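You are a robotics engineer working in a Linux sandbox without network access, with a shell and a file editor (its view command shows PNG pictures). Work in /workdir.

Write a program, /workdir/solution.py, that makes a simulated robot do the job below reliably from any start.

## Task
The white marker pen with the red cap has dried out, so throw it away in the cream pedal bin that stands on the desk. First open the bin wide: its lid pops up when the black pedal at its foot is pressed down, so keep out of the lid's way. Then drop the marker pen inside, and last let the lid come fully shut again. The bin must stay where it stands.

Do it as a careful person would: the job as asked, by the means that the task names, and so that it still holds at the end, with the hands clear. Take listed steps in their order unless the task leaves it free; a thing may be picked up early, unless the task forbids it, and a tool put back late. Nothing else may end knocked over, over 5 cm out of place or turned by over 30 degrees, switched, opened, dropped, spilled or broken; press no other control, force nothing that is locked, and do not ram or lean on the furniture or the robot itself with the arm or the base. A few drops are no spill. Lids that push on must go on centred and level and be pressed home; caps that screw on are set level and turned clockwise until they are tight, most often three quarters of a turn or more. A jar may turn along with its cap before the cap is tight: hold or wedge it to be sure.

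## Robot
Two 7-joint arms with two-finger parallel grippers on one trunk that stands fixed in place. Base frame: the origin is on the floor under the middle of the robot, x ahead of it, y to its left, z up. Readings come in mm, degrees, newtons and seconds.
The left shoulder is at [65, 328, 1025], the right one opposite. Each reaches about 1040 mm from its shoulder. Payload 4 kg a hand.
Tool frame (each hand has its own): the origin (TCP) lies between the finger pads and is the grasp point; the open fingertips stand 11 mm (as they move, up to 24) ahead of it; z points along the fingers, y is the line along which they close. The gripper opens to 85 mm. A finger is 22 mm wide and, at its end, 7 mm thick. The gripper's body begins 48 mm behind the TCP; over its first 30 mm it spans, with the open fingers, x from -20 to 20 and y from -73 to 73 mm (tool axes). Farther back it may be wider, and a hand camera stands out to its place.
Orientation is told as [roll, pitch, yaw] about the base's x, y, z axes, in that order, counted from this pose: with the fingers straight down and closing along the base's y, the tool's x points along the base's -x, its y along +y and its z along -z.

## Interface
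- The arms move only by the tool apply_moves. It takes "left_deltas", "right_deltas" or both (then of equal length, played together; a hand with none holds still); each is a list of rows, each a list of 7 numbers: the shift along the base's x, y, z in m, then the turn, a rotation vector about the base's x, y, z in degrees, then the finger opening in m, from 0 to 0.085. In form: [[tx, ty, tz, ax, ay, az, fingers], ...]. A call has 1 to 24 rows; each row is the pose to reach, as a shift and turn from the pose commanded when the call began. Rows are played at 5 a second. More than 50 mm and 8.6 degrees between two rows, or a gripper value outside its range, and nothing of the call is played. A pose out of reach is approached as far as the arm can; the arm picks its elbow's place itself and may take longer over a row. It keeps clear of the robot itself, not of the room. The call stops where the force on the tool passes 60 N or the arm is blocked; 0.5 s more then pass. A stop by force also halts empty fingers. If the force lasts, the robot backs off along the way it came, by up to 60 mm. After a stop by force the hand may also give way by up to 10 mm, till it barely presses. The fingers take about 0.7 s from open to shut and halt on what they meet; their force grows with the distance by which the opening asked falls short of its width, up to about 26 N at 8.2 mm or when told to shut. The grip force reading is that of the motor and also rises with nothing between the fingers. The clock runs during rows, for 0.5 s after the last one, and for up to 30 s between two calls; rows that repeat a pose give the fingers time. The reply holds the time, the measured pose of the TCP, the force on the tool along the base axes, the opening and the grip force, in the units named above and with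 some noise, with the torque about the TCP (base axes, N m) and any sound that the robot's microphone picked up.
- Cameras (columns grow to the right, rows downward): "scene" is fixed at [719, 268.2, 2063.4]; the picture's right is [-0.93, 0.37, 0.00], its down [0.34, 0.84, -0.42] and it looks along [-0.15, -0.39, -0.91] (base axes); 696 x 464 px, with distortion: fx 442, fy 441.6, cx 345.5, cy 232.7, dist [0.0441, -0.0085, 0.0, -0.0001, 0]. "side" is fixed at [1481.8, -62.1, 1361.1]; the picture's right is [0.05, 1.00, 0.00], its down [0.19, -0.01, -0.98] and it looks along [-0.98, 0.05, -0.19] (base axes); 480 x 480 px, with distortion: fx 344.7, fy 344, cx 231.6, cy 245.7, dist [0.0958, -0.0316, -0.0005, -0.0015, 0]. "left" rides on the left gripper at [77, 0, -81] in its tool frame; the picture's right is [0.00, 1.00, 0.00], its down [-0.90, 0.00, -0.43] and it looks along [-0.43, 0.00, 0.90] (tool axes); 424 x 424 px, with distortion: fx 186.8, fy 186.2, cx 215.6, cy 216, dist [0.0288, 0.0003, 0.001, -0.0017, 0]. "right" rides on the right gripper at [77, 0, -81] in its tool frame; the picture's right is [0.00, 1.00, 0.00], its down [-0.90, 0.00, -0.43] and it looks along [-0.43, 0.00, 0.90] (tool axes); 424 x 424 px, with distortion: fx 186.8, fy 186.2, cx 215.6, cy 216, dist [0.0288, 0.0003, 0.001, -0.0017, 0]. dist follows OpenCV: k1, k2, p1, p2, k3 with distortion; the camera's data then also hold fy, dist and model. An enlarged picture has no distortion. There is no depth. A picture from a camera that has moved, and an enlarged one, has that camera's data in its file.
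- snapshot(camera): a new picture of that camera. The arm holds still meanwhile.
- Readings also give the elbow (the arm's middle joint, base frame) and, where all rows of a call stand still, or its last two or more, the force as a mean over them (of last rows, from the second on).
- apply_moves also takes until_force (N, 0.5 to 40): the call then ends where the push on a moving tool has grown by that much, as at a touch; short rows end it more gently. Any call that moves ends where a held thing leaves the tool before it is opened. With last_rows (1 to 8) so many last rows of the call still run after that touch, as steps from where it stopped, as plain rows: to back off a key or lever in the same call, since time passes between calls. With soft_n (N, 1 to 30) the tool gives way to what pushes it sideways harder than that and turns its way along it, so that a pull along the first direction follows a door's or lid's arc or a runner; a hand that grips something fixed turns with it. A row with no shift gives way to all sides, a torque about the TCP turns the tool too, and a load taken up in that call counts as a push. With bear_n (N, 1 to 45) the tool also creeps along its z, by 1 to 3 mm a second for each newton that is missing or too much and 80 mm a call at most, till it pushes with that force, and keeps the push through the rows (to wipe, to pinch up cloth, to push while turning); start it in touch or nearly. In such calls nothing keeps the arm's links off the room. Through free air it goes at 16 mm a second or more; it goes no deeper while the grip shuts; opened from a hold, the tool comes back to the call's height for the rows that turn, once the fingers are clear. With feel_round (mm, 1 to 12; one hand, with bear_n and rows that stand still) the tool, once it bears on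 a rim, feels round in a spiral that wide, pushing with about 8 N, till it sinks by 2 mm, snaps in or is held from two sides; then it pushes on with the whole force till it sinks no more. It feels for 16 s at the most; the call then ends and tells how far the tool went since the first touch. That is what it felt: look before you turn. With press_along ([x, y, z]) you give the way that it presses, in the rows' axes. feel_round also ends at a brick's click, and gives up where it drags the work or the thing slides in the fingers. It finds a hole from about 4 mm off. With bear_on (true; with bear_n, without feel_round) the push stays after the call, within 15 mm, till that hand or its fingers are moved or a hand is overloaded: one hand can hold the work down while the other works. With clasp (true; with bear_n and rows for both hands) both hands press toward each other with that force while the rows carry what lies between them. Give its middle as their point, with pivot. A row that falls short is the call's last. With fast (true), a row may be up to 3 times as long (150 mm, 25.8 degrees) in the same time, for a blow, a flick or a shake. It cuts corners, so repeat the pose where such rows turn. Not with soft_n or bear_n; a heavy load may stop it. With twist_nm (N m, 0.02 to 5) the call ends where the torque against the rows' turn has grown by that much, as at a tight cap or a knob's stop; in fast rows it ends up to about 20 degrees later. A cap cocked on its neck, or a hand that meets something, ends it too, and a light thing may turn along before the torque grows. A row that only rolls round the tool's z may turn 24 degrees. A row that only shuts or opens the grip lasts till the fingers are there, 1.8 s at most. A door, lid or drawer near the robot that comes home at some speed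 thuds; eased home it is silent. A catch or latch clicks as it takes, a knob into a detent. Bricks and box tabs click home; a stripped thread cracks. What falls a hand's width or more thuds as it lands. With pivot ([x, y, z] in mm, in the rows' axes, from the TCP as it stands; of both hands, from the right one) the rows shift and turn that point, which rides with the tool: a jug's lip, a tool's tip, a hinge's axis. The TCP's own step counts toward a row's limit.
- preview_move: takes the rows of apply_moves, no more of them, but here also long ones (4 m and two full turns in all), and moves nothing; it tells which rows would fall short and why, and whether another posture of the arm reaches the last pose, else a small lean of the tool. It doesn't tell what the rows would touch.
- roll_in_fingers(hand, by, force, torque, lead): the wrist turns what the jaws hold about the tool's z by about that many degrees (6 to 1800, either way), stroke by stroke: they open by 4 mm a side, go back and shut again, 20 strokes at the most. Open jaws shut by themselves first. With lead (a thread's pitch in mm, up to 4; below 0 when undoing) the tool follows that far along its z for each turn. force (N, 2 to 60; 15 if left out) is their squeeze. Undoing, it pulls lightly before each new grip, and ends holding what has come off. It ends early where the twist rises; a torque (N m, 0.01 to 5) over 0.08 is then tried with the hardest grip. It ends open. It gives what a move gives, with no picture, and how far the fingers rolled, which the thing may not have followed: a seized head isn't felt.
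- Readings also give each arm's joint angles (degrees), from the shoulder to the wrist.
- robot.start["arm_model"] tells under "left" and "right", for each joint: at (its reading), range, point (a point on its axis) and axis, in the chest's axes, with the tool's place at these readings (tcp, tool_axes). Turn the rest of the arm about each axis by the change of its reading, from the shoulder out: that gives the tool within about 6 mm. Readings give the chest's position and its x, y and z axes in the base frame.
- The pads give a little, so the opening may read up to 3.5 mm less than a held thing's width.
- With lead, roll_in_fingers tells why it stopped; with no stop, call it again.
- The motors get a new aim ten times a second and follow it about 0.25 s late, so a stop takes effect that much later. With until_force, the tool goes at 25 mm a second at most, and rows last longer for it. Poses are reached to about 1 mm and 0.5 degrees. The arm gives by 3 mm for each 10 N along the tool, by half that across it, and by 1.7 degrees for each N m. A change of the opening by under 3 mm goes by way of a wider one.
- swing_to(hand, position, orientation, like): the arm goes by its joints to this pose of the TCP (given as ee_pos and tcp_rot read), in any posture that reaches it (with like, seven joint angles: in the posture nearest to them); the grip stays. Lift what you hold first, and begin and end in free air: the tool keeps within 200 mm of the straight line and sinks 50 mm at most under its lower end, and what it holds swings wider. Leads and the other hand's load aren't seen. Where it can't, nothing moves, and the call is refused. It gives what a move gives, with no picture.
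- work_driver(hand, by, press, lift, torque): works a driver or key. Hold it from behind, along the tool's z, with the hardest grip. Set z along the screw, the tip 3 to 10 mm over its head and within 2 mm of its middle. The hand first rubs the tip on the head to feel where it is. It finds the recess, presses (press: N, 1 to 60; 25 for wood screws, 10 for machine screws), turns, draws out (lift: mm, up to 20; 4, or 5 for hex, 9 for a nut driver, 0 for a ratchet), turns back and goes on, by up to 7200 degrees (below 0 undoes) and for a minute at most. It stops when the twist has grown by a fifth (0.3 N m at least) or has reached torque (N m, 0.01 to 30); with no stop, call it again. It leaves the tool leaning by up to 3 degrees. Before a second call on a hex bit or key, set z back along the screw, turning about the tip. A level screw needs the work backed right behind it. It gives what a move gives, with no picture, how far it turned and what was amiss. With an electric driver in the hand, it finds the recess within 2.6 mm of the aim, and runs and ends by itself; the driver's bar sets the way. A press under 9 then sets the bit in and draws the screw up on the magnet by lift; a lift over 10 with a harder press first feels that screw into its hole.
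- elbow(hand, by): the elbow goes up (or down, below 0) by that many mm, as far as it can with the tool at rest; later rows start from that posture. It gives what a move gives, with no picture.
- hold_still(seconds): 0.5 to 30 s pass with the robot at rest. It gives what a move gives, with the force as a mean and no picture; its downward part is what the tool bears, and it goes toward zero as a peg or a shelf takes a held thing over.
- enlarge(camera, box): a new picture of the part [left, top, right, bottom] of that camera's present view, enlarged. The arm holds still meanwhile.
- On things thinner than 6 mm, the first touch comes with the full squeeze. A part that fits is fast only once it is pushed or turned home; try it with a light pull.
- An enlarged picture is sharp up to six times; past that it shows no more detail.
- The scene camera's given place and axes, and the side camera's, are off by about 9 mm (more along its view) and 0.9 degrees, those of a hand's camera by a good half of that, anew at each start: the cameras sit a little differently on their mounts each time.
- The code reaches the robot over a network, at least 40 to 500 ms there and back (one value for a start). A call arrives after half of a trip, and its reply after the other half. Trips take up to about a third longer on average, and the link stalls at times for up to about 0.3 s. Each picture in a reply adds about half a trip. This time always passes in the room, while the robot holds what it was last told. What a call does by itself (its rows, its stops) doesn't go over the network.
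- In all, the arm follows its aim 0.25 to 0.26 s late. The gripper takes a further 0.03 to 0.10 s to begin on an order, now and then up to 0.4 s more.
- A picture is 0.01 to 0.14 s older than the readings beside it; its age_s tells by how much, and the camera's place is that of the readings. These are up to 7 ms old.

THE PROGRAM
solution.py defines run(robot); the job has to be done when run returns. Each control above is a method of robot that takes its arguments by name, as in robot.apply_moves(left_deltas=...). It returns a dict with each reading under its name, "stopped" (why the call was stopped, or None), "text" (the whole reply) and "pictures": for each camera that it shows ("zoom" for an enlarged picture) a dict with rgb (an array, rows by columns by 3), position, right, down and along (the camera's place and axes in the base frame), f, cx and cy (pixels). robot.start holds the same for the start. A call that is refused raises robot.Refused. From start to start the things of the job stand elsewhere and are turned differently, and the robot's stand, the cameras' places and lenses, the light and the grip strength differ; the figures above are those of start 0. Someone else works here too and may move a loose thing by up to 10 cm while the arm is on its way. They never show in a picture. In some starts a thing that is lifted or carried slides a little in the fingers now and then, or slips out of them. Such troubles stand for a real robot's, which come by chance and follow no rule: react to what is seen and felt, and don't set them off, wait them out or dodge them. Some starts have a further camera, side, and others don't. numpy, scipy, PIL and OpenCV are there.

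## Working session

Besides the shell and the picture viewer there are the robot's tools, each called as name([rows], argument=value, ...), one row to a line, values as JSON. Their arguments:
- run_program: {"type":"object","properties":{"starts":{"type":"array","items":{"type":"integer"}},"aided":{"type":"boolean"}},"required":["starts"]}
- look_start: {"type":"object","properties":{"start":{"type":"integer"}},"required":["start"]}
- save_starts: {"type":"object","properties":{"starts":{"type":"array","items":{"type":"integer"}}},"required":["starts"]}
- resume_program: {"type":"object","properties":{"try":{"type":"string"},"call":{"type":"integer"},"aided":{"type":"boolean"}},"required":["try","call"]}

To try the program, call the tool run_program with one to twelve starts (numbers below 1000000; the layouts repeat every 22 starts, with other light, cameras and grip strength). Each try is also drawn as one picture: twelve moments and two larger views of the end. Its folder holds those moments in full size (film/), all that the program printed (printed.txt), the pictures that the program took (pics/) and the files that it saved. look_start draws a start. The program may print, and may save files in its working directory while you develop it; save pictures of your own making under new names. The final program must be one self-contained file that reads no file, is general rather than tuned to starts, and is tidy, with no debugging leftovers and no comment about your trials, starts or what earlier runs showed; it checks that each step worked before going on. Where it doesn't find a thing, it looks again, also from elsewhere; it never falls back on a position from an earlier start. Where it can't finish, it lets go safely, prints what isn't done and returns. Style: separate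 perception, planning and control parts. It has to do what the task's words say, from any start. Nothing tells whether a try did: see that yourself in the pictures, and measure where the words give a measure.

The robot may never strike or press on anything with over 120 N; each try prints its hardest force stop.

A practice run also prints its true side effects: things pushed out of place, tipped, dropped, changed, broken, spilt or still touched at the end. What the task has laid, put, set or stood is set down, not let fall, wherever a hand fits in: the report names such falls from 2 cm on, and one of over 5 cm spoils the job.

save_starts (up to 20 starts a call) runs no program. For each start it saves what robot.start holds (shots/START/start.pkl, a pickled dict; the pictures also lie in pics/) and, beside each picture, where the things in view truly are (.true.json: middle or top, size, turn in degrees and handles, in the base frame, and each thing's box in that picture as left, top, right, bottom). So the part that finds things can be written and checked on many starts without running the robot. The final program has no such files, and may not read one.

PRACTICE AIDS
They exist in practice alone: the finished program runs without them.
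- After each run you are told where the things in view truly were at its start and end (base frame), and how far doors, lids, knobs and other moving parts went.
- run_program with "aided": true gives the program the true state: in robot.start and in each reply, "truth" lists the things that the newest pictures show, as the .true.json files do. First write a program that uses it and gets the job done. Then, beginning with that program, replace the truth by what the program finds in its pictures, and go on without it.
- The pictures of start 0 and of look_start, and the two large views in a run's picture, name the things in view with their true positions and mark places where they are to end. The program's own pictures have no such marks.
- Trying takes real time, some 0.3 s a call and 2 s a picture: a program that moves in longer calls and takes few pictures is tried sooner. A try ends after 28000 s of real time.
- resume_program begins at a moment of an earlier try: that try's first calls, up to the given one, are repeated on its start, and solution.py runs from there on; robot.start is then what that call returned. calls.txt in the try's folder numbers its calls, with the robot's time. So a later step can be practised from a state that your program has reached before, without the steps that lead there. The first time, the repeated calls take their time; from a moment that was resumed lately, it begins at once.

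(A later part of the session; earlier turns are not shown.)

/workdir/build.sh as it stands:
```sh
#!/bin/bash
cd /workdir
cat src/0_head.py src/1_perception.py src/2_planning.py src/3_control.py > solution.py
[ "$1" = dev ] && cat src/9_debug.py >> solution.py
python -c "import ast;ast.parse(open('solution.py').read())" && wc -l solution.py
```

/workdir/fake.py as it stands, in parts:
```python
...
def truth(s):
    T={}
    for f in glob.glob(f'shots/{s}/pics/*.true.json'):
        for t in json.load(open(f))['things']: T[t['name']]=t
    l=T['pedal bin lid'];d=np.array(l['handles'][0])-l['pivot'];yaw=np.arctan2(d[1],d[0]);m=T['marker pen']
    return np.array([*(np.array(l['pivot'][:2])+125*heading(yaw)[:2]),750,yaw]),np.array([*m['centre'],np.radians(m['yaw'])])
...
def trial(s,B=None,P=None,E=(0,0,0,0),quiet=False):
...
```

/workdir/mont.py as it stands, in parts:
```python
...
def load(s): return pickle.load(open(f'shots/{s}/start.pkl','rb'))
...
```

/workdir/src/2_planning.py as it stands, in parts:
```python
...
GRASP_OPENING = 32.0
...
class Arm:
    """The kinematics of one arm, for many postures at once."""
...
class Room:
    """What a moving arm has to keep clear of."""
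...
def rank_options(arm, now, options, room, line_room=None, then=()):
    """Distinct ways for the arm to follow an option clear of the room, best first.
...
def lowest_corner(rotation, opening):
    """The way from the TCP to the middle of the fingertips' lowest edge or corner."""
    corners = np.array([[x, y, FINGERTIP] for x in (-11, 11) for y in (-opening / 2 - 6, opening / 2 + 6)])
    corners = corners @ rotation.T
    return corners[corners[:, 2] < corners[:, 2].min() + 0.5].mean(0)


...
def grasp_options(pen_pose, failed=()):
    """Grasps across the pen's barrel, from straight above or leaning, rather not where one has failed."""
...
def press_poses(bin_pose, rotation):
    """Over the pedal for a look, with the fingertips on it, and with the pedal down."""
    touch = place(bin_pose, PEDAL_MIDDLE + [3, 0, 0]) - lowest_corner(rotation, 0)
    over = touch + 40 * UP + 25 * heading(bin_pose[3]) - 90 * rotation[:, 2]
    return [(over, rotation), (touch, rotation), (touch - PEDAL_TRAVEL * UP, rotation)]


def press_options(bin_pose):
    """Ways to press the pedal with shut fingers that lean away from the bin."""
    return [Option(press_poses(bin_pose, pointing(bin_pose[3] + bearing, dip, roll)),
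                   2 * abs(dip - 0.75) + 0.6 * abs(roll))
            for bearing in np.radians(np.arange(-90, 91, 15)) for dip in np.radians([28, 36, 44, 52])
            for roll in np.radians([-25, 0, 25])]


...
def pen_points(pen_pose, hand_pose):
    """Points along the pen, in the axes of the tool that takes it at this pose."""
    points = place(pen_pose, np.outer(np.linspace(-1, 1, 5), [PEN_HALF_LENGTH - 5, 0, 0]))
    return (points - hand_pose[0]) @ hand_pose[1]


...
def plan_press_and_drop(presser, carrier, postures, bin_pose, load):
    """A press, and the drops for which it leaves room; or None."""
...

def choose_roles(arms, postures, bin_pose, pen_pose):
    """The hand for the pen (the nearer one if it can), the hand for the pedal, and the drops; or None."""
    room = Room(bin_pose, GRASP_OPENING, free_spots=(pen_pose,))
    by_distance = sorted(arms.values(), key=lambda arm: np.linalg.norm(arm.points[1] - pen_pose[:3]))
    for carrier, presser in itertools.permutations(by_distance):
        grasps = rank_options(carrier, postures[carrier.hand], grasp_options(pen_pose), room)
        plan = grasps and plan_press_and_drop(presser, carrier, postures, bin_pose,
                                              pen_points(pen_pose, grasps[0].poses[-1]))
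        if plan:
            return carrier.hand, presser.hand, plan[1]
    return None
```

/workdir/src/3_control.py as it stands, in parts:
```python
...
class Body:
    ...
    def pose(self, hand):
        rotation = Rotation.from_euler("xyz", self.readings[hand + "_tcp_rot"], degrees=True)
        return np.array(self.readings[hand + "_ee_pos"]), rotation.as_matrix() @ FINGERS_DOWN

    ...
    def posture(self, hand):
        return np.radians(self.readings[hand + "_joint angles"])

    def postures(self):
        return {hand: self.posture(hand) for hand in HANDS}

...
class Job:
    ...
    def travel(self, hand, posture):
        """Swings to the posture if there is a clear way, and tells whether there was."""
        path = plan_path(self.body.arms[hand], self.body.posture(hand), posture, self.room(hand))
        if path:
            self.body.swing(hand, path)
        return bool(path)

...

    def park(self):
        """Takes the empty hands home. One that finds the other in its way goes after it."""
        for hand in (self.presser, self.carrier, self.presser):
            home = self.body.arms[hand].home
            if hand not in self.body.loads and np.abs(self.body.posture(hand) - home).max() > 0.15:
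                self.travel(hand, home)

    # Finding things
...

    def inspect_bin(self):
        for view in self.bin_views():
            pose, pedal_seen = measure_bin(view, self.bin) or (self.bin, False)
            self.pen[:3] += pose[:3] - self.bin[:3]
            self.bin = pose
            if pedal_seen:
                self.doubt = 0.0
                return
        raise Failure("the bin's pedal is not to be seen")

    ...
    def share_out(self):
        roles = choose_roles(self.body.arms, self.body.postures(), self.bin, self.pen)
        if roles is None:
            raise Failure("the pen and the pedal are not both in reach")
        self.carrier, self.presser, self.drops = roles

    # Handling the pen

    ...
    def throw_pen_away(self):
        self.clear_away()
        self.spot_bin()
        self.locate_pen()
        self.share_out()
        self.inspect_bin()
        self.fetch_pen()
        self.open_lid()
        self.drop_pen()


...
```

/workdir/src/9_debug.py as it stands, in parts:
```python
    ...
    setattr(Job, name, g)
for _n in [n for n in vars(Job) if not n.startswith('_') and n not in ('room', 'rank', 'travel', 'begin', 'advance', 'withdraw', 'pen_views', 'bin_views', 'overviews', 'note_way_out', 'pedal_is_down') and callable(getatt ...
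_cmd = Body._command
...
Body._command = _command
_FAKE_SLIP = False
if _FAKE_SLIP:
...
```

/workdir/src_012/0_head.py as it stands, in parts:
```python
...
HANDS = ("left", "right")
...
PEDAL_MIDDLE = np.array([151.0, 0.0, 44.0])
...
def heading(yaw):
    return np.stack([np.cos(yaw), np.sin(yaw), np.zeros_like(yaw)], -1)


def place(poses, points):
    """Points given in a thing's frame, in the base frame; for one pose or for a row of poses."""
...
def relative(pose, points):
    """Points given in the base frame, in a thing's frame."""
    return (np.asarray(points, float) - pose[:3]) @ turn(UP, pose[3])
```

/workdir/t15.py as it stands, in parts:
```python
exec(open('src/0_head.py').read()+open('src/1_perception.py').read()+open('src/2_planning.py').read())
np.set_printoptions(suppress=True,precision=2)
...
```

```bash
cd /workdir && python - <<'EOF'
s=open('src/2_planning.py').read()
s=s.replace("""    \"\"\"Over the pedal for a look, with the fingertips on it, and with the pedal down.\"\"\"
    touch = place(bin_pose, PEDAL_MIDDLE + [3, 0, 0]) - lowest_corner(rotation, 0)
""","""    \"\"\"Over the pedal for a look, with the fingertips on its nearer half, and with the pedal down.\"\"\"
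    aside = -24 * rotation[:, 2] @ heading(bin_pose[3] + np.pi / 2)
    touch = place(bin_pose, PEDAL_MIDDLE + [3, aside, 0]) - lowest_corner(rotation, 0)
""")
s=s.replace("""            for bearing in np.radians(np.arange(-90, 91, 15)) for dip in np.radians([28, 36, 44, 52])
            for roll in np.radians([-25, 0, 25])]
""","""            for bearing in np.radians(np.arange(-90, 91, 10)) for dip in np.radians([34, 43, 52])
            for roll in np.radians([-45, -22, 0, 22, 45])]
""")
s=s.replace("""def choose_roles(arms, postures, bin_pose, pen_pose):
    \"\"\"The hand for the pen (the nearer one if it can), the hand for the pedal, and the drops; or None.\"\"\"
    room = Room(bin_pose, GRASP_OPENING, free_spots=(pen_pose,))
    by_distance = sorted(arms.values(), key=lambda arm: np.linalg.norm(arm.points[1] - pen_pose[:3]))
    for carrier, presser in itertools.permutations(by_distance):
        grasps = rank_options(carrier, postures[carrier.hand], grasp_options(pen_pose), room)
        plan = grasps and plan_press_and_drop(presser, carrier, postures, bin_pose,
                                              pen_points(pen_pose, grasps[0].poses[-1]))
        if plan:
            return carrier.hand, presser.hand, plan[1]
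    return None
""","""def nearer_hand_first(arms, pose):
    return sorted(HANDS, key=lambda hand: np.linalg.norm(arms[hand].points[1] - pose[:3]))


def choose_roles(arms, postures, bin_pose, pen_pose):
    \"\"\"The hand for the pen (the nearer one if it can), the hand for the pedal, and the drops; or None.\"\"\"
    room = Room(bin_pose, GRASP_OPENING, free_spots=(pen_pose,))
    for carrier, presser in itertools.permutations(nearer_hand_first(arms, pen_pose)):
        grasps = rank_options(arms[carrier], postures[carrier], grasp_options(pen_pose), room)
        plan = grasps and plan_press_and_drop(arms[presser], arms[carrier], postures, bin_pose,
                                              pen_points(pen_pose, grasps[0].poses[-1]))
        if plan:
            return carrier, presser, plan[1]
    return None
""")
open('src/2_planning.py','w').write(s)
s=open('src/3_control.py').read()
s=s.replace("""    def inspect_bin(self):
        for view""","""    def inspect_bin(self):
        self.carrier, self.presser = nearer_hand_first(self.body.arms, self.pen)
        for view""")
s=s.replace("""        self.carrier, self.presser, self.drops = roles
""","""        self.carrier, self.presser, self.drops = roles
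        self.go_home(self.presser)
""")
s=s.replace("""    def park(self):
        \"\"\"Takes the empty hands home. One that finds the other in its way goes after it.\"\"\"
        for hand in (self.presser, self.carrier, self.presser):
            home = self.body.arms[hand].home
            if hand not in self.body.loads and np.abs(self.body.posture(hand) - home).max() > 0.15:
                self.travel(hand, home)
""","""    def go_home(self, hand):
        home = self.body.arms[hand].home
        if hand not in self.body.loads and np.abs(self.body.posture(hand) - home).max() > 0.15:
            self.travel(hand, home)

    def park(self):
        \"\"\"Takes the empty hands home. One that finds the other in its way goes after it.\"\"\"
        for hand in (self.presser, self.carrier, self.presser):
            self.go_home(hand)
""")
s=s.replace("""        self.share_out()
        self.inspect_bin()
""","""        self.inspect_bin()
        self.share_out()
""")
open('src/3_control.py','w').write(s)
s=open('src/9_debug.py').read()
s=s.replace("'pedal_is_down')","'pedal_is_down', 'go_home')")
open('src/9_debug.py','w').write(s)
EOF
cat > t16.py <<'EOF'
from fake import *
B,P=truth(18)
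for d in ([0,0,0,0],[0,20,0,0],[0,40,0,0],[15,15,10,-.05],[-15,15,-10,.05],[15,15,-10,-.08],[30,60,0,-.14]):
    o=trial(18,B+d,P+np.array(d)*[1,1,1,0],E=(10,26,5,0),quiet=True);print(d,o.get('line',o['msg'])[:200],flush=True)
EOF
python t16.py & seq 0 21 | xargs -P 1 -n 22 python fake.py | sort -n | cut -c1-230; wait
```

```text
[0, 0, 0, 0] 18 ok carrier l t 122 cpu 25 bin gap 17 home 0 | box [  29. -574.  764.] [ 690.  656. 1480.] | pen y0 -39 held 34s moving 11s high 5.7s y(hi) -39..0 xmax 290 wait [290.  -0. 450.]
[0, 20, 0, 0] 18 ok carrier l t 106 cpu 24 bin gap 9 home 0 | box [ -43. -590.  764.] [ 690.  637. 1480.] | pen y0 -39 held 32s moving 10s high 5.0s y(hi) -40..0 xmax 301 wait [290.  -0. 450.]
[0, 40, 0, 0] 18 ok carrier l t 104 cpu 25 bin gap 9 home 0 | box [ -48. -574.  764.] [ 690.  648. 1508.] | pen y0 -39 held 31s moving 10s high 5.1s y(hi) -41..0 xmax 296 wait [290.   0. 450.]
[15, 15, 10, -0.05] 18 ok carrier l t 108 cpu 27 bin gap 9 home 0 | box [  16. -574.  774.] [ 705.  694. 1470.] | pen y0 -26 held 31s moving 10s high 5.1s y(hi) -30..0 xmax 290 wait [290.   0. 450.]
[-15, 15, -10, 0.05] 18 ok carrier l t 126 cpu 23 bin gap 17 home 0 | box [  56. -574.  754.] [ 675.  670. 1458.] | pen y0 -51 held 37s moving 11s high 5.9s y(hi) -51..0 xmax 290 wait [290.  -0. 450.]
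[15, 15, -10, -0.08] 18 ok carrier l t 107 cpu 24 bin gap 9 home 0 | box [  28. -574.  754.] [ 705.  689. 1483.] | pen y0 -19 held 32s moving 11s high 5.5s y(hi) -25..0 xmax 290 wait [290.   0. 450.]
[30, 60, 0, -0.14] 18 FAIL the pen and the pedal are not both in reach carrier l t 9 cpu 8 bin gap 155 home 105 | box [ 56. 288. 807.] [ 551.  722. 1435.]
0 ok carrier l t 113 cpu 28 bin gap 18 home 0 | box [  56. -574.  764.] [ 787.  571. 1484.] | pen y0 -56 held 33s moving 11s high 5.9s y(hi) -69..0 xmax 290 wait [290.   0. 450.]
1 ok carrier l t 115 cpu 22 bin gap 17 home 0 | box [  40. -377.  764.] [ 737.  611. 1463.] | pen y0 -54 held 32s moving 12s high 6.7s y(hi) -63..0 xmax 294 wait [290.  -0. 450.]
2 ok carrier l t 115 cpu 21 bin gap 12 home 0 | box [  47. -377.  762.] [ 749.  578. 1534.] | pen y0 -17 held 31s moving 12s high 3.7s y(hi) -15..0 xmax 390 wait [390.  -0. 190.]
3 ok carrier l t 108 cpu 27 bin gap 18 home 0 | box [  56. -574.  764.] [ 724.  612. 1470.] | pen y0 99 held 35s moving 12s high 6.5s y(hi) -2..66 xmax 390 wait [290.   0. 450.]
4 ok carrier l t 129 cpu 25 bin gap 14 home 0 | box [  38. -574.  762.] [ 668.  540. 1483.] | pen y0 38 held 37s moving 10s high 4.8s y(hi) -0..29 xmax 340 wait [290.  -0. 450.]
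5 ok carrier l t 107 cpu 23 bin gap 18 home 0 | box [  38. -574.  762.] [ 718.  571. 1504.] | pen y0 65 held 32s moving 9s high 4.8s y(hi) -0..56 xmax 408 wait [290.  -0. 450.]
6 ok carrier l t 95 cpu 26 bin gap 16 home 0 | box [  14. -377.  764.] [ 669.  562. 1460.] | pen y0 8 held 25s moving 10s high 4.9s y(hi) -7..15 xmax 405 wait [290.   0. 450.]
7 ok carrier l t 109 cpu 26 bin gap 18 home 0 | box [  56. -574.  764.] [ 724.  611. 1470.] | pen y0 110 held 36s moving 13s high 7.1s y(hi) -2..64 xmax 454 wait [290.  -0. 450.]
8 ok carrier l t 114 cpu 25 bin gap 18 home 0 | box [  50. -574.  762.] [ 731.  571. 1493.] | pen y0 20 held 38s moving 15s high 8.6s y(hi) -3..26 xmax 328 wait [290.   0. 450.]
9 ok carrier l t 111 cpu 24 bin gap 18 home 0 | box [  22. -574.  764.] [ 718.  571. 1518.] | pen y0 64 held 32s moving 9s high 4.6s y(hi) -0..64 xmax 318 wait [290.   0. 450.]
10 ok carrier l t 109 cpu 20 bin gap 16 home 0 | box [ -40. -377.  764.] [ 818.  506. 1526.] | pen y0 -130 held 26s moving 11s high 5.8s y(hi) -131..0 xmax 364 wait [290.  -0. 450.]
11 ok carrier l t 115 cpu 24 bin gap 12 home 0 | box [  47. -377.  762.] [ 723.  588. 1511.] | pen y0 84 held 34s moving 15s high 4.0s y(hi) -14..19 xmax 390 wait [390.   0. 190.]
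12 ok carrier l t 116 cpu 24 bin gap 12 home 0 | box [  47. -377.  764.] [ 762.  578. 1534.] | pen y0 -49 held 32s moving 13s high 3.7s y(hi) -15..0 xmax 403 wait [390.   0. 190.]
13 ok carrier l t 127 cpu 22 bin gap 14 home 0 | box [  46. -574.  762.] [ 689.  541. 1478.] | pen y0 18 held 38s moving 11s high 5.6s y(hi) -1..29 xmax 296 wait [290.   0. 450.]
14 ok carrier l t 122 cpu 20 bin gap 16 home 0 | box [  46. -574.  762.] [ 715.  552. 1555.] | pen y0 -29 held 38s moving 11s high 5.0s y(hi) -43..0 xmax 471 wait [471. -43. 190.]
15 ok carrier l t 114 cpu 23 bin gap 17 home 0 | box [  40. -377.  764.] [ 668.  609. 1462.] | pen y0 42 held 31s moving 12s high 6.2s y(hi) -8..19 xmax 322 wait [290.   0. 450.]
16 ok carrier l t 103 cpu 22 bin gap 12 home 0 | box [  47. -377.  764.] [ 764.  588. 1510.] | pen y0 -46 held 28s moving 10s high 4.2s y(hi) -23..0 xmax 349 wait [348. -18. 183.]
17 ok carrier r t 108 cpu 27 bin gap 16 home 0 | box [ -50. -707.  764.] [ 673.  540. 1561.] | pen y0 71 held 30s moving 11s high 5.8s y(hi) -7..87 xmax 389 wait [290.  -0. 450.]
18 ok carrier l t 122 cpu 23 bin gap 17 home 0 | box [  29. -574.  764.] [ 690.  656. 1480.] | pen y0 -39 held 34s moving 11s high 5.8s y(hi) -38..0 xmax 290 wait [290.  -0. 450.]
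19 ok carrier l t 108 cpu 21 bin gap 18 home 0 | box [  56. -574.  764.] [ 718.  571. 1485.] | pen y0 36 held 32s moving 9s high 4.6s y(hi) -5..31 xmax 416 wait [290.  -0. 450.]
20 ok carrier l t 121 cpu 25 bin gap 17 home 0 | box [  40. -377.  762.] [ 673.  605. 1484.] | pen y0 79 held 34s moving 15s high 8.4s y(hi) -1..39 xmax 354 wait [290.  -0. 450.]
21 ok carrier l t 139 cpu 24 bin gap 14 home 0 | box [  41. -574.  766.] [ 748.  540. 1513.] | pen y0 -75 held 37s moving 10s high 5.0s y(hi) -71..0 xmax 290 wait [290.   0. 450.]
```

```bash
cd /workdir && ./build.sh dev && cat > t17.py <<'EOF'
from fake import *
s=int(sys.argv[1]);st=pickle.load(open(f'shots/{s}/start.pkl','rb'));B,P=truth(s);arm=Arm(st,'right' if s==17 else 'left')
yaws=np.radians([0,45,90,135])
for y in (160,110,60,0,-60,-110,-160,-230,-300):
    row=''
    for x in (0,70,130,190,220,250,300,450,600,750):
        for yw in yaws:
            p=np.append(place(B,[x,y,9]),B[3]+yw);pts=relative(B,place(p,np.outer(np.linspace(-1,1,15),[67,0,0])))
            if (np.hypot(pts[:,0],pts[:,1])<134).any(): row+=' ';continue
            under=((pts[:,0]<180)&(pts[:,0]>0)&(np.abs(pts[:,1])<50)).any()
            r=rank_options(arm,arm.home,grasp_options(p),Room(B,GRASP_OPENING,free_spots=(place(B,PEDAL_MIDDLE),p)))
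            row+=('o' if r else 'X') if not under else ('u' if r else 'U')
        row+='|'
    print('%5d'%y,row,flush=True)
EOF
(python t17.py 0 > v/t17_0.txt 2>&1 &) 
```

```text
1309 solution.py
```

run_program(starts=[18,0,17], aided=true)

```text
start 18: the program ran to its end; ended at 189 s after 72 calls; force stops 0; side effects: none; picture: runs/014_start18/film.png
truly, at the start (base frame, mm): pedal bin lid middle [650.0, 40.0, 1113.0], turned to -0.0 degrees (shut 0.0, open 94.0); marker pen middle [655.0, 287.0, 759.0], turned 109.0 degrees
truly, at the end (base frame, mm): pedal bin lid middle [650.0, 40.0, 1113.0], turned to -0.0 degrees (shut 0.0, open 94.0); marker pen middle [692.0, 25.0, 784.0], turned 139.0 degrees
truly, parts that move: pedal bin lid turns from 0 (shut) to 94 (open) degrees: -0 at the start, -0 to 68.2 on the way, -0 at the end; pedal turns from 0 (shut) to 6 (open) degrees: -0 at the start, -0 to 6.5 on the way, -0 at the end; ctrl key slides from 0 (shut) to 3 (open) mm: -0 at the start, -0 to -0 on the way, -0 at the end; fn key slides from 0 (shut) to 3 (open) mm: -0 at the start, -0 to -0 on the way, -0 at the end; alt key slides from 0 (shut) to 3 (open) mm: -0 at the start, -0 to -0 on the way, -0 at the end; shift key slides from 0 (shut) to 3 (open) mm: -0 at the start, -0 to -0 on the way, -0 at the end; caps key slides from 0 (shut) to 3 (open) mm: -0 at the start, -0 to -0 on the way, -0 at the end; space key slides from 0 (shut) to 3 (open) mm: -0 at the start, -0 to -0 on the way, -0 at the end
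Done: the pen is in the bin and the lid is shut.

start 0: the program ran to its end; ended at 160 s after 74 calls; force stops 0; side effects: none; picture: runs/014_start0/film.png
truly, at the start (base frame, mm): pedal bin lid middle [680.0, -99.0, 1113.0], turned to -0.0 degrees (shut 0.0, open 94.0); marker pen middle [736.0, 132.0, 759.0], turned 85.0 degrees
truly, at the end (base frame, mm): pedal bin lid middle [680.0, -99.0, 1113.0], turned to -0.0 degrees (shut 0.0, open 94.0); marker pen middle [697.0, -90.0, 783.0], turned 134.0 degrees
truly, parts that move: pedal bin lid turns from 0 (shut) to 94 (open) degrees: -0 at the start, -0 to 68.2 on the way, -0 at the end; pedal turns from 0 (shut) to 6 (open) degrees: -0 at the start, -0 to 6.5 on the way, -0 at the end; alt key slides from 0 (shut) to 3 (open) mm: -0 at the start, -0 to -0 on the way, -0 at the end; fn key slides from 0 (shut) to 3 (open) mm: -0 at the start, -0 to -0 on the way, -0 at the end; space key slides from 0 (shut) to 3 (open) mm: -0 at the start, -0 to -0 on the way, -0 at the end; ctrl key slides from 0 (shut) to 3 (open) mm: -0 at the start, -0 to -0 on the way, -0 at the end; c key slides from 0 (shut) to 3 (open) mm: -0 at the start, -0 to -0 on the way, -0 at the end; x key slides from 0 (shut) to 3 (open) mm: -0 at the start, -0 to -0 on the way, -0 at the end
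Done: the pen is in the bin and the lid is shut.

start 17: the program ran to its end; ended at 164 s after 70 calls; force stops 0; side effects: none; picture: runs/014_start17/film.png
truly, at the start (base frame, mm): pedal bin lid middle [411.0, -551.0, 1113.0], turned to -0.0 degrees (shut 0.0, open 94.0); marker pen middle [638.0, -229.0, 759.0], turned 135.0 degrees; desk lamp arm middle [480.0, -887.0, 1063.0], turned to -0.0 degrees (shut 0.0, open 80.0); pedal bin middle [410.0, -552.0, 922.0], turned 135.0 degrees
truly, at the end (base frame, mm): pedal bin lid middle [411.0, -551.0, 1113.0], turned to -0.0 degrees (shut 0.0, open 94.0); marker pen middle [439.0, -585.0, 783.0], turned 104.0 degrees; desk lamp arm middle [480.0, -887.0, 1063.0], turned to -0.0 degrees (shut 0.0, open 80.0); pedal bin middle [410.0, -552.0, 922.0], turned 135.0 degrees
truly, parts that move: pedal bin lid turns from 0 (shut) to 94 (open) degrees: -0 at the start, -0 to 68.2 on the way, -0 at the end; desk lamp arm turns from 0 (shut) to 80 (open) degrees: -0 at the start, -0 to -0 on the way, -0 at the end; pedal turns from 0 (shut) to 6 (open) degrees: -0 at the start, -0 to 6.5 on the way, -0 at the end; alt key slides from 0 (shut) to 3 (open) mm: -0 at the start, -0 to -0 on the way, -0 at the end; space key slides from 0 (shut) to 3 (open) mm: -0 at the start, -0 to -0 on the way, -0 at the end; fn key slides from 0 (shut) to 3 (open) mm: -0 at the start, -0 to -0 on the way, -0 at the end; ctrl key slides from 0 (shut) to 3 (open) mm: -0 at the start, -0 to -0 on the way, -0 at the end; second alt key slides from 0 (shut) to 3 (open) mm: -0 at the start, -0 to -0 on the way, -0 at the end
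Done: the pen is in the bin and the lid is shut.
```

```bash
cd /workdir && python ev.py runs/014_* | cut -c1-300; echo "  y   x=0  70   130  190  220  250  300  450  600  750 (yaw 0,45,90,135)"; cat v/t17_0.txt; sed -i 's/^_FAKE_SLIP = False/_FAKE_SLIP = True/' src/9_debug.py; ./build.sh dev
```

```text
014_start0 measure_pen #5=None 71.0° T T 1.0° | Done: the pe
014_start17 70.0° T T 1.0° | Done: the pe
014_start18 71.0° T T thud@release_lid 2.0° | Done: the pe
  y   x=0  70   130  190  220  250  300  450  600  750 (yaw 0,45,90,135)
  160 o   |o  o|oooo|oooo|oooo|oooo|oooo|oooo|oooo|oooo|
  110     |    |  uo|oooo|oooo|oooo|oooo|oooo|oooo|oooo|
   60     |    |   U|ouoo|ouoo|oooo|oooo|oooo|oooo|oooo|
    0     |    |    | uXu|uuou|oooo|oooo|oooo|oooo|oooo|
  -60     |    | U  |ooou|ooou|oooo|oooo|oooo|oooo|oooo|
 -110     |    | oU |oooo|oooo|oooo|oooo|oooo|oooo|oooo|
 -160 X   |XX  |ooXX|oooX|oooo|oooo|oooo|oooo|oooo|oooo|
 -230 XXXX|XXXX|XoXX|XooX|XooX|XooX|Xooo|Xooo|Xooo|XXoo|
 -300 XXXX|XXXX|XoXX|XooX|XooX|XooX|XooX|Xooo|XXoo|XXoX|
1309 solution.py
```

View /workdir/runs/014_start18/film.png

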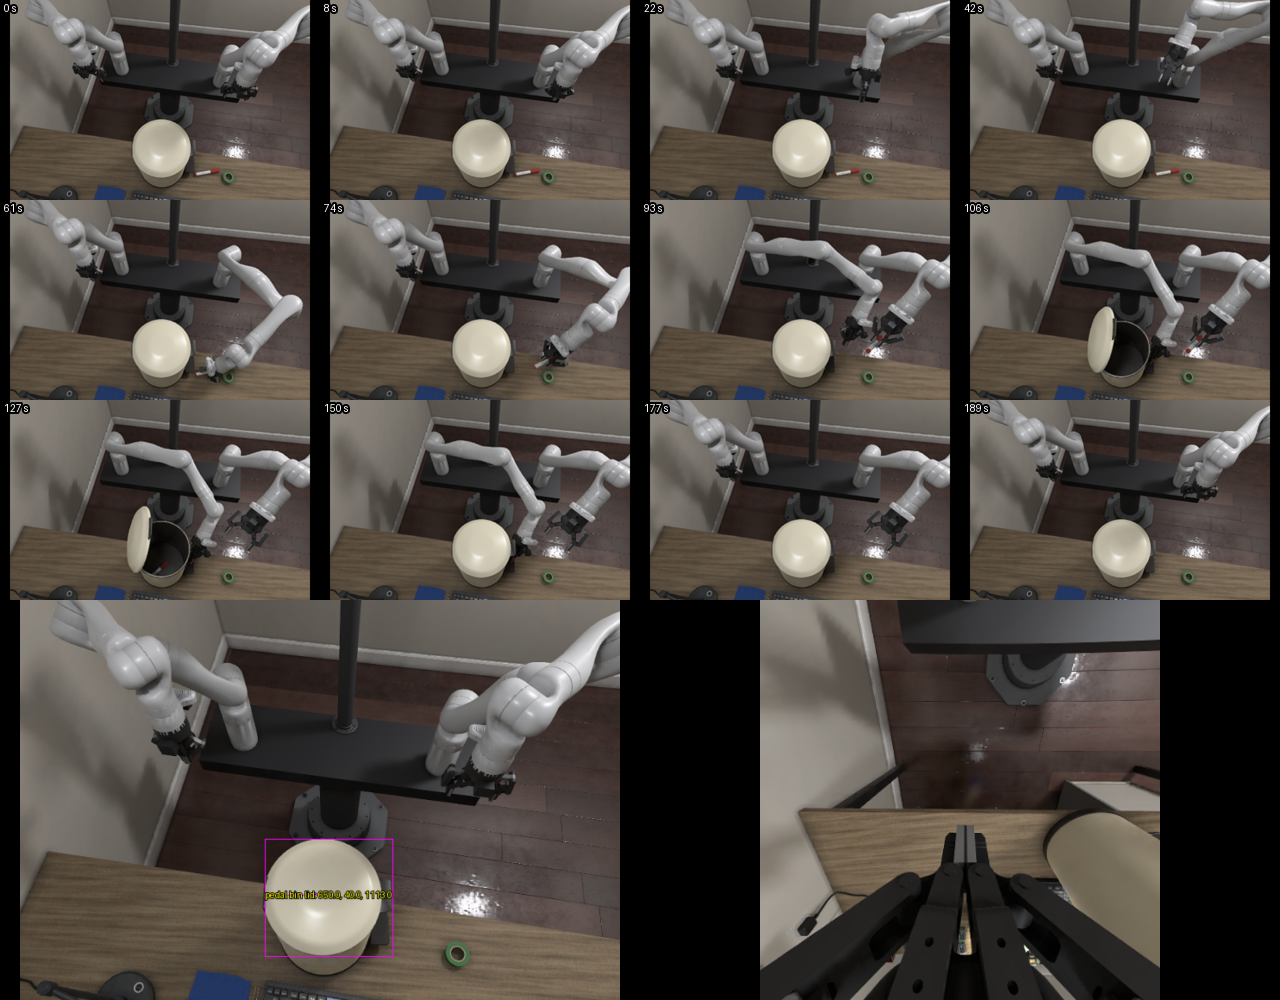

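run_program(starts=[22,23,24,25,26,27,28,29,30,31,32,33], aided=true)

```text
start 22: the program ran to its end; ended at 245 s after 103 calls; force stops 0; side effects: none; picture: runs/015_start22/film.png
truly, at the start (base frame, mm): pedal bin lid middle [680.0, -99.0, 1113.0], turned to -0.0 degrees (shut 0.0, open 94.0); marker pen middle [736.0, 132.0, 759.0], turned 85.0 degrees
truly, at the end (base frame, mm): pedal bin lid middle [680.0, -99.0, 1113.0], turned to -0.0 degrees (shut 0.0, open 94.0); marker pen middle [710.0, -105.0, 783.0], turned 140.0 degrees
truly, parts that move: pedal bin lid turns from 0 (shut) to 94 (open) degrees: -0 at the start, -0 to 68.2 on the way, -0 at the end; pedal turns from 0 (shut) to 6 (open) degrees: -0 at the start, -0 to 6.5 on the way, -0 at the end; space key slides from 0 (shut) to 3 (open) mm: -0 at the start, -0 to -0 on the way, -0 at the end; alt key slides from 0 (shut) to 3 (open) mm: -0 at the start, -0 to -0 on the way, -0 at the end; fn key slides from 0 (shut) to 3 (open) mm: -0 at the start, -0 to -0 on the way, -0 at the end; ctrl key slides from 0 (shut) to 3 (open) mm: -0 at the start, -0 to -0 on the way, -0 at the end; second alt key slides from 0 (shut) to 3 (open) mm: -0 at the start, -0 to -0 on the way, -0 at the end; v key slides from 0 (shut) to 3 (open) mm: -0 at the start, -0 to -0 on the way, -0 at the end
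Setback: the pen slipped out of the fingers.
Done: the pen is in the bin and the lid is shut.

start 23: the program ran to its end; ended at 238 s after 103 calls; force stops 0; side effects: none; picture: runs/015_start23/film.png
truly, at the start (base frame, mm): pedal bin lid middle [630.0, -49.0, 1113.0], turned to -0.0 degrees (shut 0.0, open 94.0); marker pen middle [684.0, 194.0, 759.0], turned 83.0 degrees
truly, at the end (base frame, mm): pedal bin lid middle [630.0, -49.0, 1113.0], turned to -0.0 degrees (shut 0.0, open 94.0); marker pen middle [663.0, -59.0, 784.0], turned 135.0 degrees
truly, parts that move: pedal bin lid turns from 0 (shut) to 94 (open) degrees: -0 at the start, -0 to 68.2 on the way, -0 at the end; pedal turns from 0 (shut) to 6 (open) degrees: -0 at the start, -0 to 6.5 on the way, -0 at the end; space key slides from 0 (shut) to 3 (open) mm: -0 at the start, -0 to -0 on the way, -0 at the end; second alt key slides from 0 (shut) to 3 (open) mm: -0 at the start, -0 to -0 on the way, -0 at the end; second fn key slides from 0 (shut) to 3 (open) mm: -0 at the start, -0 to -0 on the way, -0 at the end; alt key slides from 0 (shut) to 3 (open) mm: -0 at the start, -0 to -0 on the way, -0 at the end; n key slides from 0 (shut) to 3 (open) mm: -0 at the start, -0 to -0 on the way, -0 at the end; b key slides from 0 (shut) to 3 (open) mm: -0 at the start, -0 to -0 on the way, -0 at the end
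Setback: the pen slipped out of the fingers.
Done: the pen is in the bin and the lid is shut.

start 24: the program ran to its end; ended at 250 s after 104 calls; force stops 0; side effects: none; picture: runs/015_start24/film.png
truly, at the start (base frame, mm): pedal bin lid middle [680.0, -49.0, 1113.0], turned to -0.0 degrees (shut 0.0, open 94.0); marker pen middle [697.0, 221.0, 759.0], turned 41.0 degrees
truly, at the end (base frame, mm): pedal bin lid middle [680.0, -49.0, 1113.0], turned to -0.0 degrees (shut 0.0, open 94.0); marker pen middle [692.0, -63.0, 783.0], turned 108.0 degrees
truly, parts that move: pedal bin lid turns from 0 (shut) to 94 (open) degrees: -0 at the start, -0 to 68.2 on the way, -0 at the end; pedal turns from 0 (shut) to 6 (open) degrees: -0 at the start, -0 to 6.5 on the way, -0 at the end; space key slides from 0 (shut) to 3 (open) mm: -0 at the start, -0 to -0 on the way, -0 at the end; alt key slides from 0 (shut) to 3 (open) mm: -0 at the start, -0 to -0 on the way, -0 at the end; fn key slides from 0 (shut) to 3 (open) mm: -0 at the start, -0 to -0 on the way, -0 at the end; v key slides from 0 (shut) to 3 (open) mm: -0 at the start, -0 to -0 on the way, -0 at the end; c key slides from 0 (shut) to 3 (open) mm: -0 at the start, -0 to -0 on the way, -0 at the end; b key slides from 0 (shut) to 3 (open) mm: -0 at the start, -0 to -0 on the way, -0 at the end
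Setback: the pen slipped out of the fingers.
Done: the pen is in the bin and the lid is shut.

start 25: the program ran to its end; ended at 217 s after 95 calls; force stops 0; side effects: none; picture: runs/015_start25/film.png
truly, at the start (base frame, mm): pedal bin lid middle [680.0, -99.0, 1113.0], turned to -0.0 degrees (shut 0.0, open 94.0); marker pen middle [581.0, 246.0, 759.0], turned -96.0 degrees
truly, at the end (base frame, mm): pedal bin lid middle [680.0, -99.0, 1113.0], turned to -0.0 degrees (shut 0.0, open 94.0); marker pen middle [708.0, -129.0, 782.0], turned -48.0 degrees
truly, parts that move: pedal bin lid turns from 0 (shut) to 94 (open) degrees: -0 at the start, -0 to 68.2 on the way, -0 at the end; pedal turns from 0 (shut) to 6 (open) degrees: -0 at the start, -0 to 6.5 on the way, -0 at the end; fn key slides from 0 (shut) to 3 (open) mm: -0 at the start, -0 to -0 on the way, -0 at the end; ctrl key slides from 0 (shut) to 3 (open) mm: -0 at the start, -0 to -0 on the way, -0 at the end; alt key slides from 0 (shut) to 3 (open) mm: -0 at the start, -0 to -0 on the way, -0 at the end; space key slides from 0 (shut) to 3 (open) mm: -0 at the start, -0 to -0 on the way, -0 at the end; shift key slides from 0 (shut) to 3 (open) mm: -0 at the start, -0 to -0 on the way, -0 at the end; z key slides from 0 (shut) to 3 (open) mm: -0 at the start, -0 to -0 on the way, -0 at the end
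Setback: the pen slipped out of the fingers.
Done: the pen is in the bin and the lid is shut.

start 26: the program ran to its end; ended at 325 s after 138 calls; force stops 0; side effects: none; picture: runs/015_start26/film.png
truly, at the start (base frame, mm): pedal bin lid middle [630.0, -99.0, 1113.0], turned to -0.0 degrees (shut 0.0, open 94.0); marker pen middle [592.0, 211.0, 759.0], turned -76.0 degrees; insulating tape middle [610.0, 400.0, 759.0], turned 90.0 degrees
truly, at the end (base frame, mm): pedal bin lid middle [630.0, -99.0, 1113.0], turned to -0.0 degrees (shut 0.0, open 94.0); marker pen middle [670.0, -116.0, 782.0], turned 135.0 degrees; insulating tape middle [610.0, 400.0, 759.0], turned 90.0 degrees
truly, parts that move: pedal bin lid turns from 0 (shut) to 94 (open) degrees: -0 at the start, -0 to 68.2 on the way, -0 at the end; pedal turns from 0 (shut) to 6 (open) degrees: -0 at the start, -0 to 6.5 on the way, -0 at the end; space key slides from 0 (shut) to 3 (open) mm: -0 at the start, -0 to -0 on the way, -0 at the end; second alt key slides from 0 (shut) to 3 (open) mm: -0 at the start, -0 to -0 on the way, -0 at the end; alt key slides from 0 (shut) to 3 (open) mm: -0 at the start, -0 to -0 on the way, -0 at the end; second fn key slides from 0 (shut) to 3 (open) mm: -0 at the start, -0 to -0 on the way, -0 at the end; fn key slides from 0 (shut) to 3 (open) mm: -0 at the start, -0 to -0 on the way, -0 at the end; menu key slides from 0 (shut) to 3 (open) mm: -0 at the start, -0 to -0 on the way, -0 at the end
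Setback: the pen slipped out of the fingers.
Setback: the left hand fell short of its goal.
Done: the pen is in the bin and the lid is shut.

start 27: the program ran to its end; ended at 250 s after 102 calls; force stops 0; side effects: none; picture: runs/015_start27/film.png
truly, at the start (base frame, mm): pedal bin lid middle [680.0, -99.0, 1113.0], turned to -0.0 degrees (shut 0.0, open 94.0); marker pen middle [615.0, 293.0, 759.0], turned -29.0 degrees
truly, at the end (base frame, mm): pedal bin lid middle [680.0, -99.0, 1113.0], turned to -0.0 degrees (shut 0.0, open 94.0); marker pen middle [701.0, -96.0, 783.0], turned -40.0 degrees
truly, parts that move: pedal bin lid turns from 0 (shut) to 94 (open) degrees: -0 at the start, -0 to 68.2 on the way, -0 at the end; pedal turns from 0 (shut) to 6 (open) degrees: -0 at the start, -0 to 6.5 on the way, -0 at the end; ctrl key slides from 0 (shut) to 3 (open) mm: -0 at the start, -0 to -0 on the way, -0 at the end; fn key slides from 0 (shut) to 3 (open) mm: -0 at the start, -0 to -0 on the way, -0 at the end; alt key slides from 0 (shut) to 3 (open) mm: -0 at the start, -0 to -0 on the way, -0 at the end; shift key slides from 0 (shut) to 3 (open) mm: -0 at the start, -0 to -0 on the way, -0 at the end; z key slides from 0 (shut) to 3 (open) mm: -0 at the start, -0 to -0 on the way, -0 at the end; space key slides from 0 (shut) to 3 (open) mm: -0 at the start, -0 to -0 on the way, -0 at the end
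Setback: the pen slipped out of the fingers.
Done: the pen is in the bin and the lid is shut.

start 28: the program ran to its end; ended at 524 s after 273 calls; force stops 0; side effects: none; picture: runs/015_start28/film.png
truly, at the start (base frame, mm): pedal bin lid middle [630.0, -149.0, 1113.0], turned to -0.0 degrees (shut 0.0, open 94.0); marker pen middle [625.0, 234.0, 759.0], turned 152.0 degrees; pedal bin middle [630.0, -150.0, 922.0], turned -180.0 degrees; insulating tape middle [610.0, 350.0, 759.0], turned 90.0 degrees
truly, at the end (base frame, mm): pedal bin lid middle [630.0, -149.0, 1113.0], turned to -0.0 degrees (shut 0.0, open 94.0); marker pen middle [701.0, 7.0, 768.0], turned -164.0 degrees; pedal bin middle [630.0, -150.0, 922.0], turned -180.0 degrees; insulating tape middle [610.0, 350.0, 759.0], turned 90.0 degrees
truly, parts that move: pedal bin lid turns from 0 (shut) to 94 (open) degrees: -0 at the start, -0 to -0 on the way, -0 at the end; pedal turns from 0 (shut) to 6 (open) degrees: -0 at the start, -0 to -0 on the way, -0 at the end; alt key slides from 0 (shut) to 3 (open) mm: -0 at the start, -0 to -0 on the way, -0 at the end; space key slides from 0 (shut) to 3 (open) mm: -0 at the start, -0 to -0 on the way, -0 at the end; fn key slides from 0 (shut) to 3 (open) mm: -0 at the start, -0 to -0 on the way, -0 at the end; ctrl key slides from 0 (shut) to 3 (open) mm: -0 at the start, -0 to -0 on the way, -0 at the end; c key slides from 0 (shut) to 3 (open) mm: -0 at the start, -0 to -0 on the way, -0 at the end; v key slides from 0 (shut) to 3 (open) mm: -0 at the start, -0 to -0 on the way, -0 at the end
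Setback: the pen slipped out of the fingers.
Setback: the pen is not to be seen.
Setback: the pen is not to be seen.
Setback: the pen is not to be seen.
Setback: the pen is not to be seen.
Setback: the pen is not to be seen.
Setback: the pen is not to be seen.
Setback: the pen is not to be seen.
Not done: the pen is not seen to be in the bin.

start 29: the program ran to its end; ended at 326 s after 207 calls; force stops 0; side effects: none; picture: runs/015_start29/film.png
truly, at the start (base frame, mm): pedal bin lid middle [680.0, -99.0, 1113.0], turned to -0.0 degrees (shut 0.0, open 94.0); marker pen middle [569.0, 311.0, 759.0], turned 73.0 degrees
truly, at the end (base frame, mm): pedal bin lid middle [680.0, -99.0, 1113.0], turned to -0.0 degrees (shut 0.0, open 94.0); marker pen middle [837.0, 46.0, 782.0], turned 166.0 degrees
truly, parts that move: pedal bin lid turns from 0 (shut) to 94 (open) degrees: -0 at the start, -0 to -0 on the way, -0 at the end; pedal turns from 0 (shut) to 6 (open) degrees: -0 at the start, -0 to -0 on the way, -0 at the end; alt key slides from 0 (shut) to 3 (open) mm: -0 at the start, -0 to -0 on the way, -0 at the end; fn key slides from 0 (shut) to 3 (open) mm: -0 at the start, -0 to -0 on the way, -0 at the end; ctrl key slides from 0 (shut) to 3 (open) mm: -0 at the start, -0 to -0 on the way, -0 at the end; space key slides from 0 (shut) to 3 (open) mm: -0 at the start, -0 to -0 on the way, -0 at the end; z key slides from 0 (shut) to 3 (open) mm: -0 at the start, -0 to -0 on the way, -0 at the end; x key slides from 0 (shut) to 3 (open) mm: -0 at the start, -0 to -0 on the way, -0 at the end
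Setback: the pen slipped out of the fingers.
Setback: the pen and the pedal are not both in reach.
Setback: the pen and the pedal are not both in reach.
Setback: the pen and the pedal are not both in reach.
Setback: the pen and the pedal are not both in reach.
Setback: the pen and the pedal are not both in reach.
Setback: the pen and the pedal are not both in reach.
Setback: the pen and the pedal are not both in reach.
Not done: the pen is not seen to be in the bin.

start 30: the program ran to its end; ended at 242 s after 99 calls; force stops 0; side effects: none; picture: runs/015_start30/film.png
truly, at the start (base frame, mm): pedal bin lid middle [680.0, -99.0, 1113.0], turned to -0.0 degrees (shut 0.0, open 94.0); marker pen middle [660.0, 228.0, 759.0], turned 60.0 degrees
truly, at the end (base frame, mm): pedal bin lid middle [680.0, -99.0, 1113.0], turned to -0.0 degrees (shut 0.0, open 94.0); marker pen middle [702.0, -106.0, 784.0], turned -45.0 degrees
truly, parts that move: pedal bin lid turns from 0 (shut) to 94 (open) degrees: -0 at the start, -0 to 68.2 on the way, -0 at the end; pedal turns from 0 (shut) to 6 (open) degrees: -0 at the start, -0 to 6.5 on the way, -0 at the end; alt key slides from 0 (shut) to 3 (open) mm: -0 at the start, -0 to -0 on the way, -0 at the end; fn key slides from 0 (shut) to 3 (open) mm: -0 at the start, -0 to -0 on the way, -0 at the end; space key slides from 0 (shut) to 3 (open) mm: -0 at the start, -0 to -0 on the way, -0 at the end; ctrl key slides from 0 (shut) to 3 (open) mm: -0 at the start, -0 to -0 on the way, -0 at the end; x key slides from 0 (shut) to 3 (open) mm: -0 at the start, -0 to -0 on the way, -0 at the end; c key slides from 0 (shut) to 3 (open) mm: -0 at the start, -0 to -0 on the way, -0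 at the end
Setback: the pen slipped out of the fingers.
Done: the pen is in the bin and the lid is shut.

start 31: the program ran to its end; ended at 217 s after 94 calls; force stops 0; side effects: none; picture: runs/015_start31/film.png
truly, at the start (base frame, mm): pedal bin lid middle [680.0, -99.0, 1113.0], turned to -0.0 degrees (shut 0.0, open 94.0); marker pen middle [618.0, 180.0, 759.0], turned 121.0 degrees
truly, at the end (base frame, mm): pedal bin lid middle [680.0, -99.0, 1113.0], turned to -0.0 degrees (shut 0.0, open 94.0); marker pen middle [710.0, -91.0, 782.0], turned 136.0 degrees
truly, parts that move: pedal bin lid turns from 0 (shut) to 94 (open) degrees: -0 at the start, -0 to 68.2 on the way, -0 at the end; pedal turns from 0 (shut) to 6 (open) degrees: -0 at the start, -0 to 6.5 on the way, -0 at the end; alt key slides from 0 (shut) to 3 (open) mm: -0 at the start, -0 to -0 on the way, -0 at the end; fn key slides from 0 (shut) to 3 (open) mm: -0 at the start, -0 to -0 on the way, -0 at the end; space key slides from 0 (shut) to 3 (open) mm: -0 at the start, -0 to -0 on the way, -0 at the end; ctrl key slides from 0 (shut) to 3 (open) mm: -0 at the start, -0 to -0 on the way, -0 at the end; x key slides from 0 (shut) to 3 (open) mm: -0 at the start, -0 to -0 on the way, -0 at the end; c key slides from 0 (shut) to 3 (open) mm: -0 at the start, -0 to -0 on the way, -0 at the end
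Setback: the pen slipped out of the fingers.
Done: the pen is in the bin and the lid is shut.

start 32: the program ran to its end; ended at 221 s after 97 calls; force stops 0; side effects: none; picture: runs/015_start32/film.png
truly, at the start (base frame, mm): pedal bin lid middle [655.0, -159.0, 1113.0], turned to -0.0 degrees (shut 0.0, open 94.0); marker pen middle [763.0, 168.0, 759.0], turned 85.0 degrees; pedal bin middle [655.0, -160.0, 922.0], turned -176.0 degrees
truly, at the end (base frame, mm): pedal bin lid middle [655.0, -159.0, 1113.0], turned to -0.0 degrees (shut 0.0, open 94.0); marker pen middle [659.0, -159.0, 783.0], turned 94.0 degrees; pedal bin middle [655.0, -160.0, 922.0], turned -176.0 degrees
truly, parts that move: pedal bin lid turns from 0 (shut) to 94 (open) degrees: -0 at the start, -0 to 68.2 on the way, -0 at the end; pedal turns from 0 (shut) to 6 (open) degrees: -0 at the start, -0 to 6.5 on the way, -0 at the end; alt key slides from 0 (shut) to 3 (open) mm: -0 at the start, -0 to -0 on the way, -0 at the end; fn key slides from 0 (shut) to 3 (open) mm: -0 at the start, -0 to -0 on the way, -0 at the end; ctrl key slides from 0 (shut) to 3 (open) mm: -0 at the start, -0 to -0 on the way, -0 at the end; z key slides from 0 (shut) to 3 (open) mm: -0 at the start, -0 to -0 on the way, -0 at the end; x key slides from 0 (shut) to 3 (open) mm: -0 at the start, -0 to -0 on the way, -0 at the end; c key slides from 0 (shut) to 3 (open) mm: -0 at the start, -0 to -0 on the way, -0 at the end
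Setback: the pen slipped out of the fingers.
Done: the pen is in the bin and the lid is shut.

start 33: the program ran to its end; ended at 230 s after 97 calls; force stops 0; side effects: none; picture: runs/015_start33/film.png
truly, at the start (base frame, mm): pedal bin lid middle [680.0, -49.0, 1113.0], turned to -0.0 degrees (shut 0.0, open 94.0); marker pen middle [596.0, 284.0, 759.0], turned -146.0 degrees
truly, at the end (base frame, mm): pedal bin lid middle [680.0, -49.0, 1113.0], turned to -0.0 degrees (shut 0.0, open 94.0); marker pen middle [695.0, -39.0, 783.0], turned -45.0 degrees
truly, parts that move: pedal bin lid turns from 0 (shut) to 94 (open) degrees: -0 at the start, -0 to 68.2 on the way, -0 at the end; pedal turns from 0 (shut) to 6 (open) degrees: -0 at the start, -0 to 6.5 on the way, -0 at the end; ctrl key slides from 0 (shut) to 3 (open) mm: -0 at the start, -0 to -0 on the way, -0 at the end; fn key slides from 0 (shut) to 3 (open) mm: -0 at the start, -0 to -0 on the way, -0 at the end; shift key slides from 0 (shut) to 3 (open) mm: -0 at the start, -0 to -0 on the way, -0 at the end; alt key slides from 0 (shut) to 3 (open) mm: -0 at the start, -0 to -0 on the way, -0 at the end; caps key slides from 0 (shut) to 3 (open) mm: -0 at the start, -0 to -0 on the way, -0 at the end; z key slides from 0 (shut) to 3 (open) mm: -0 at the start, -0 to -0 on the way, -0 at the end
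Setback: the pen slipped out of the fingers.
Done: the pen is in the bin and the lid is shut.
```

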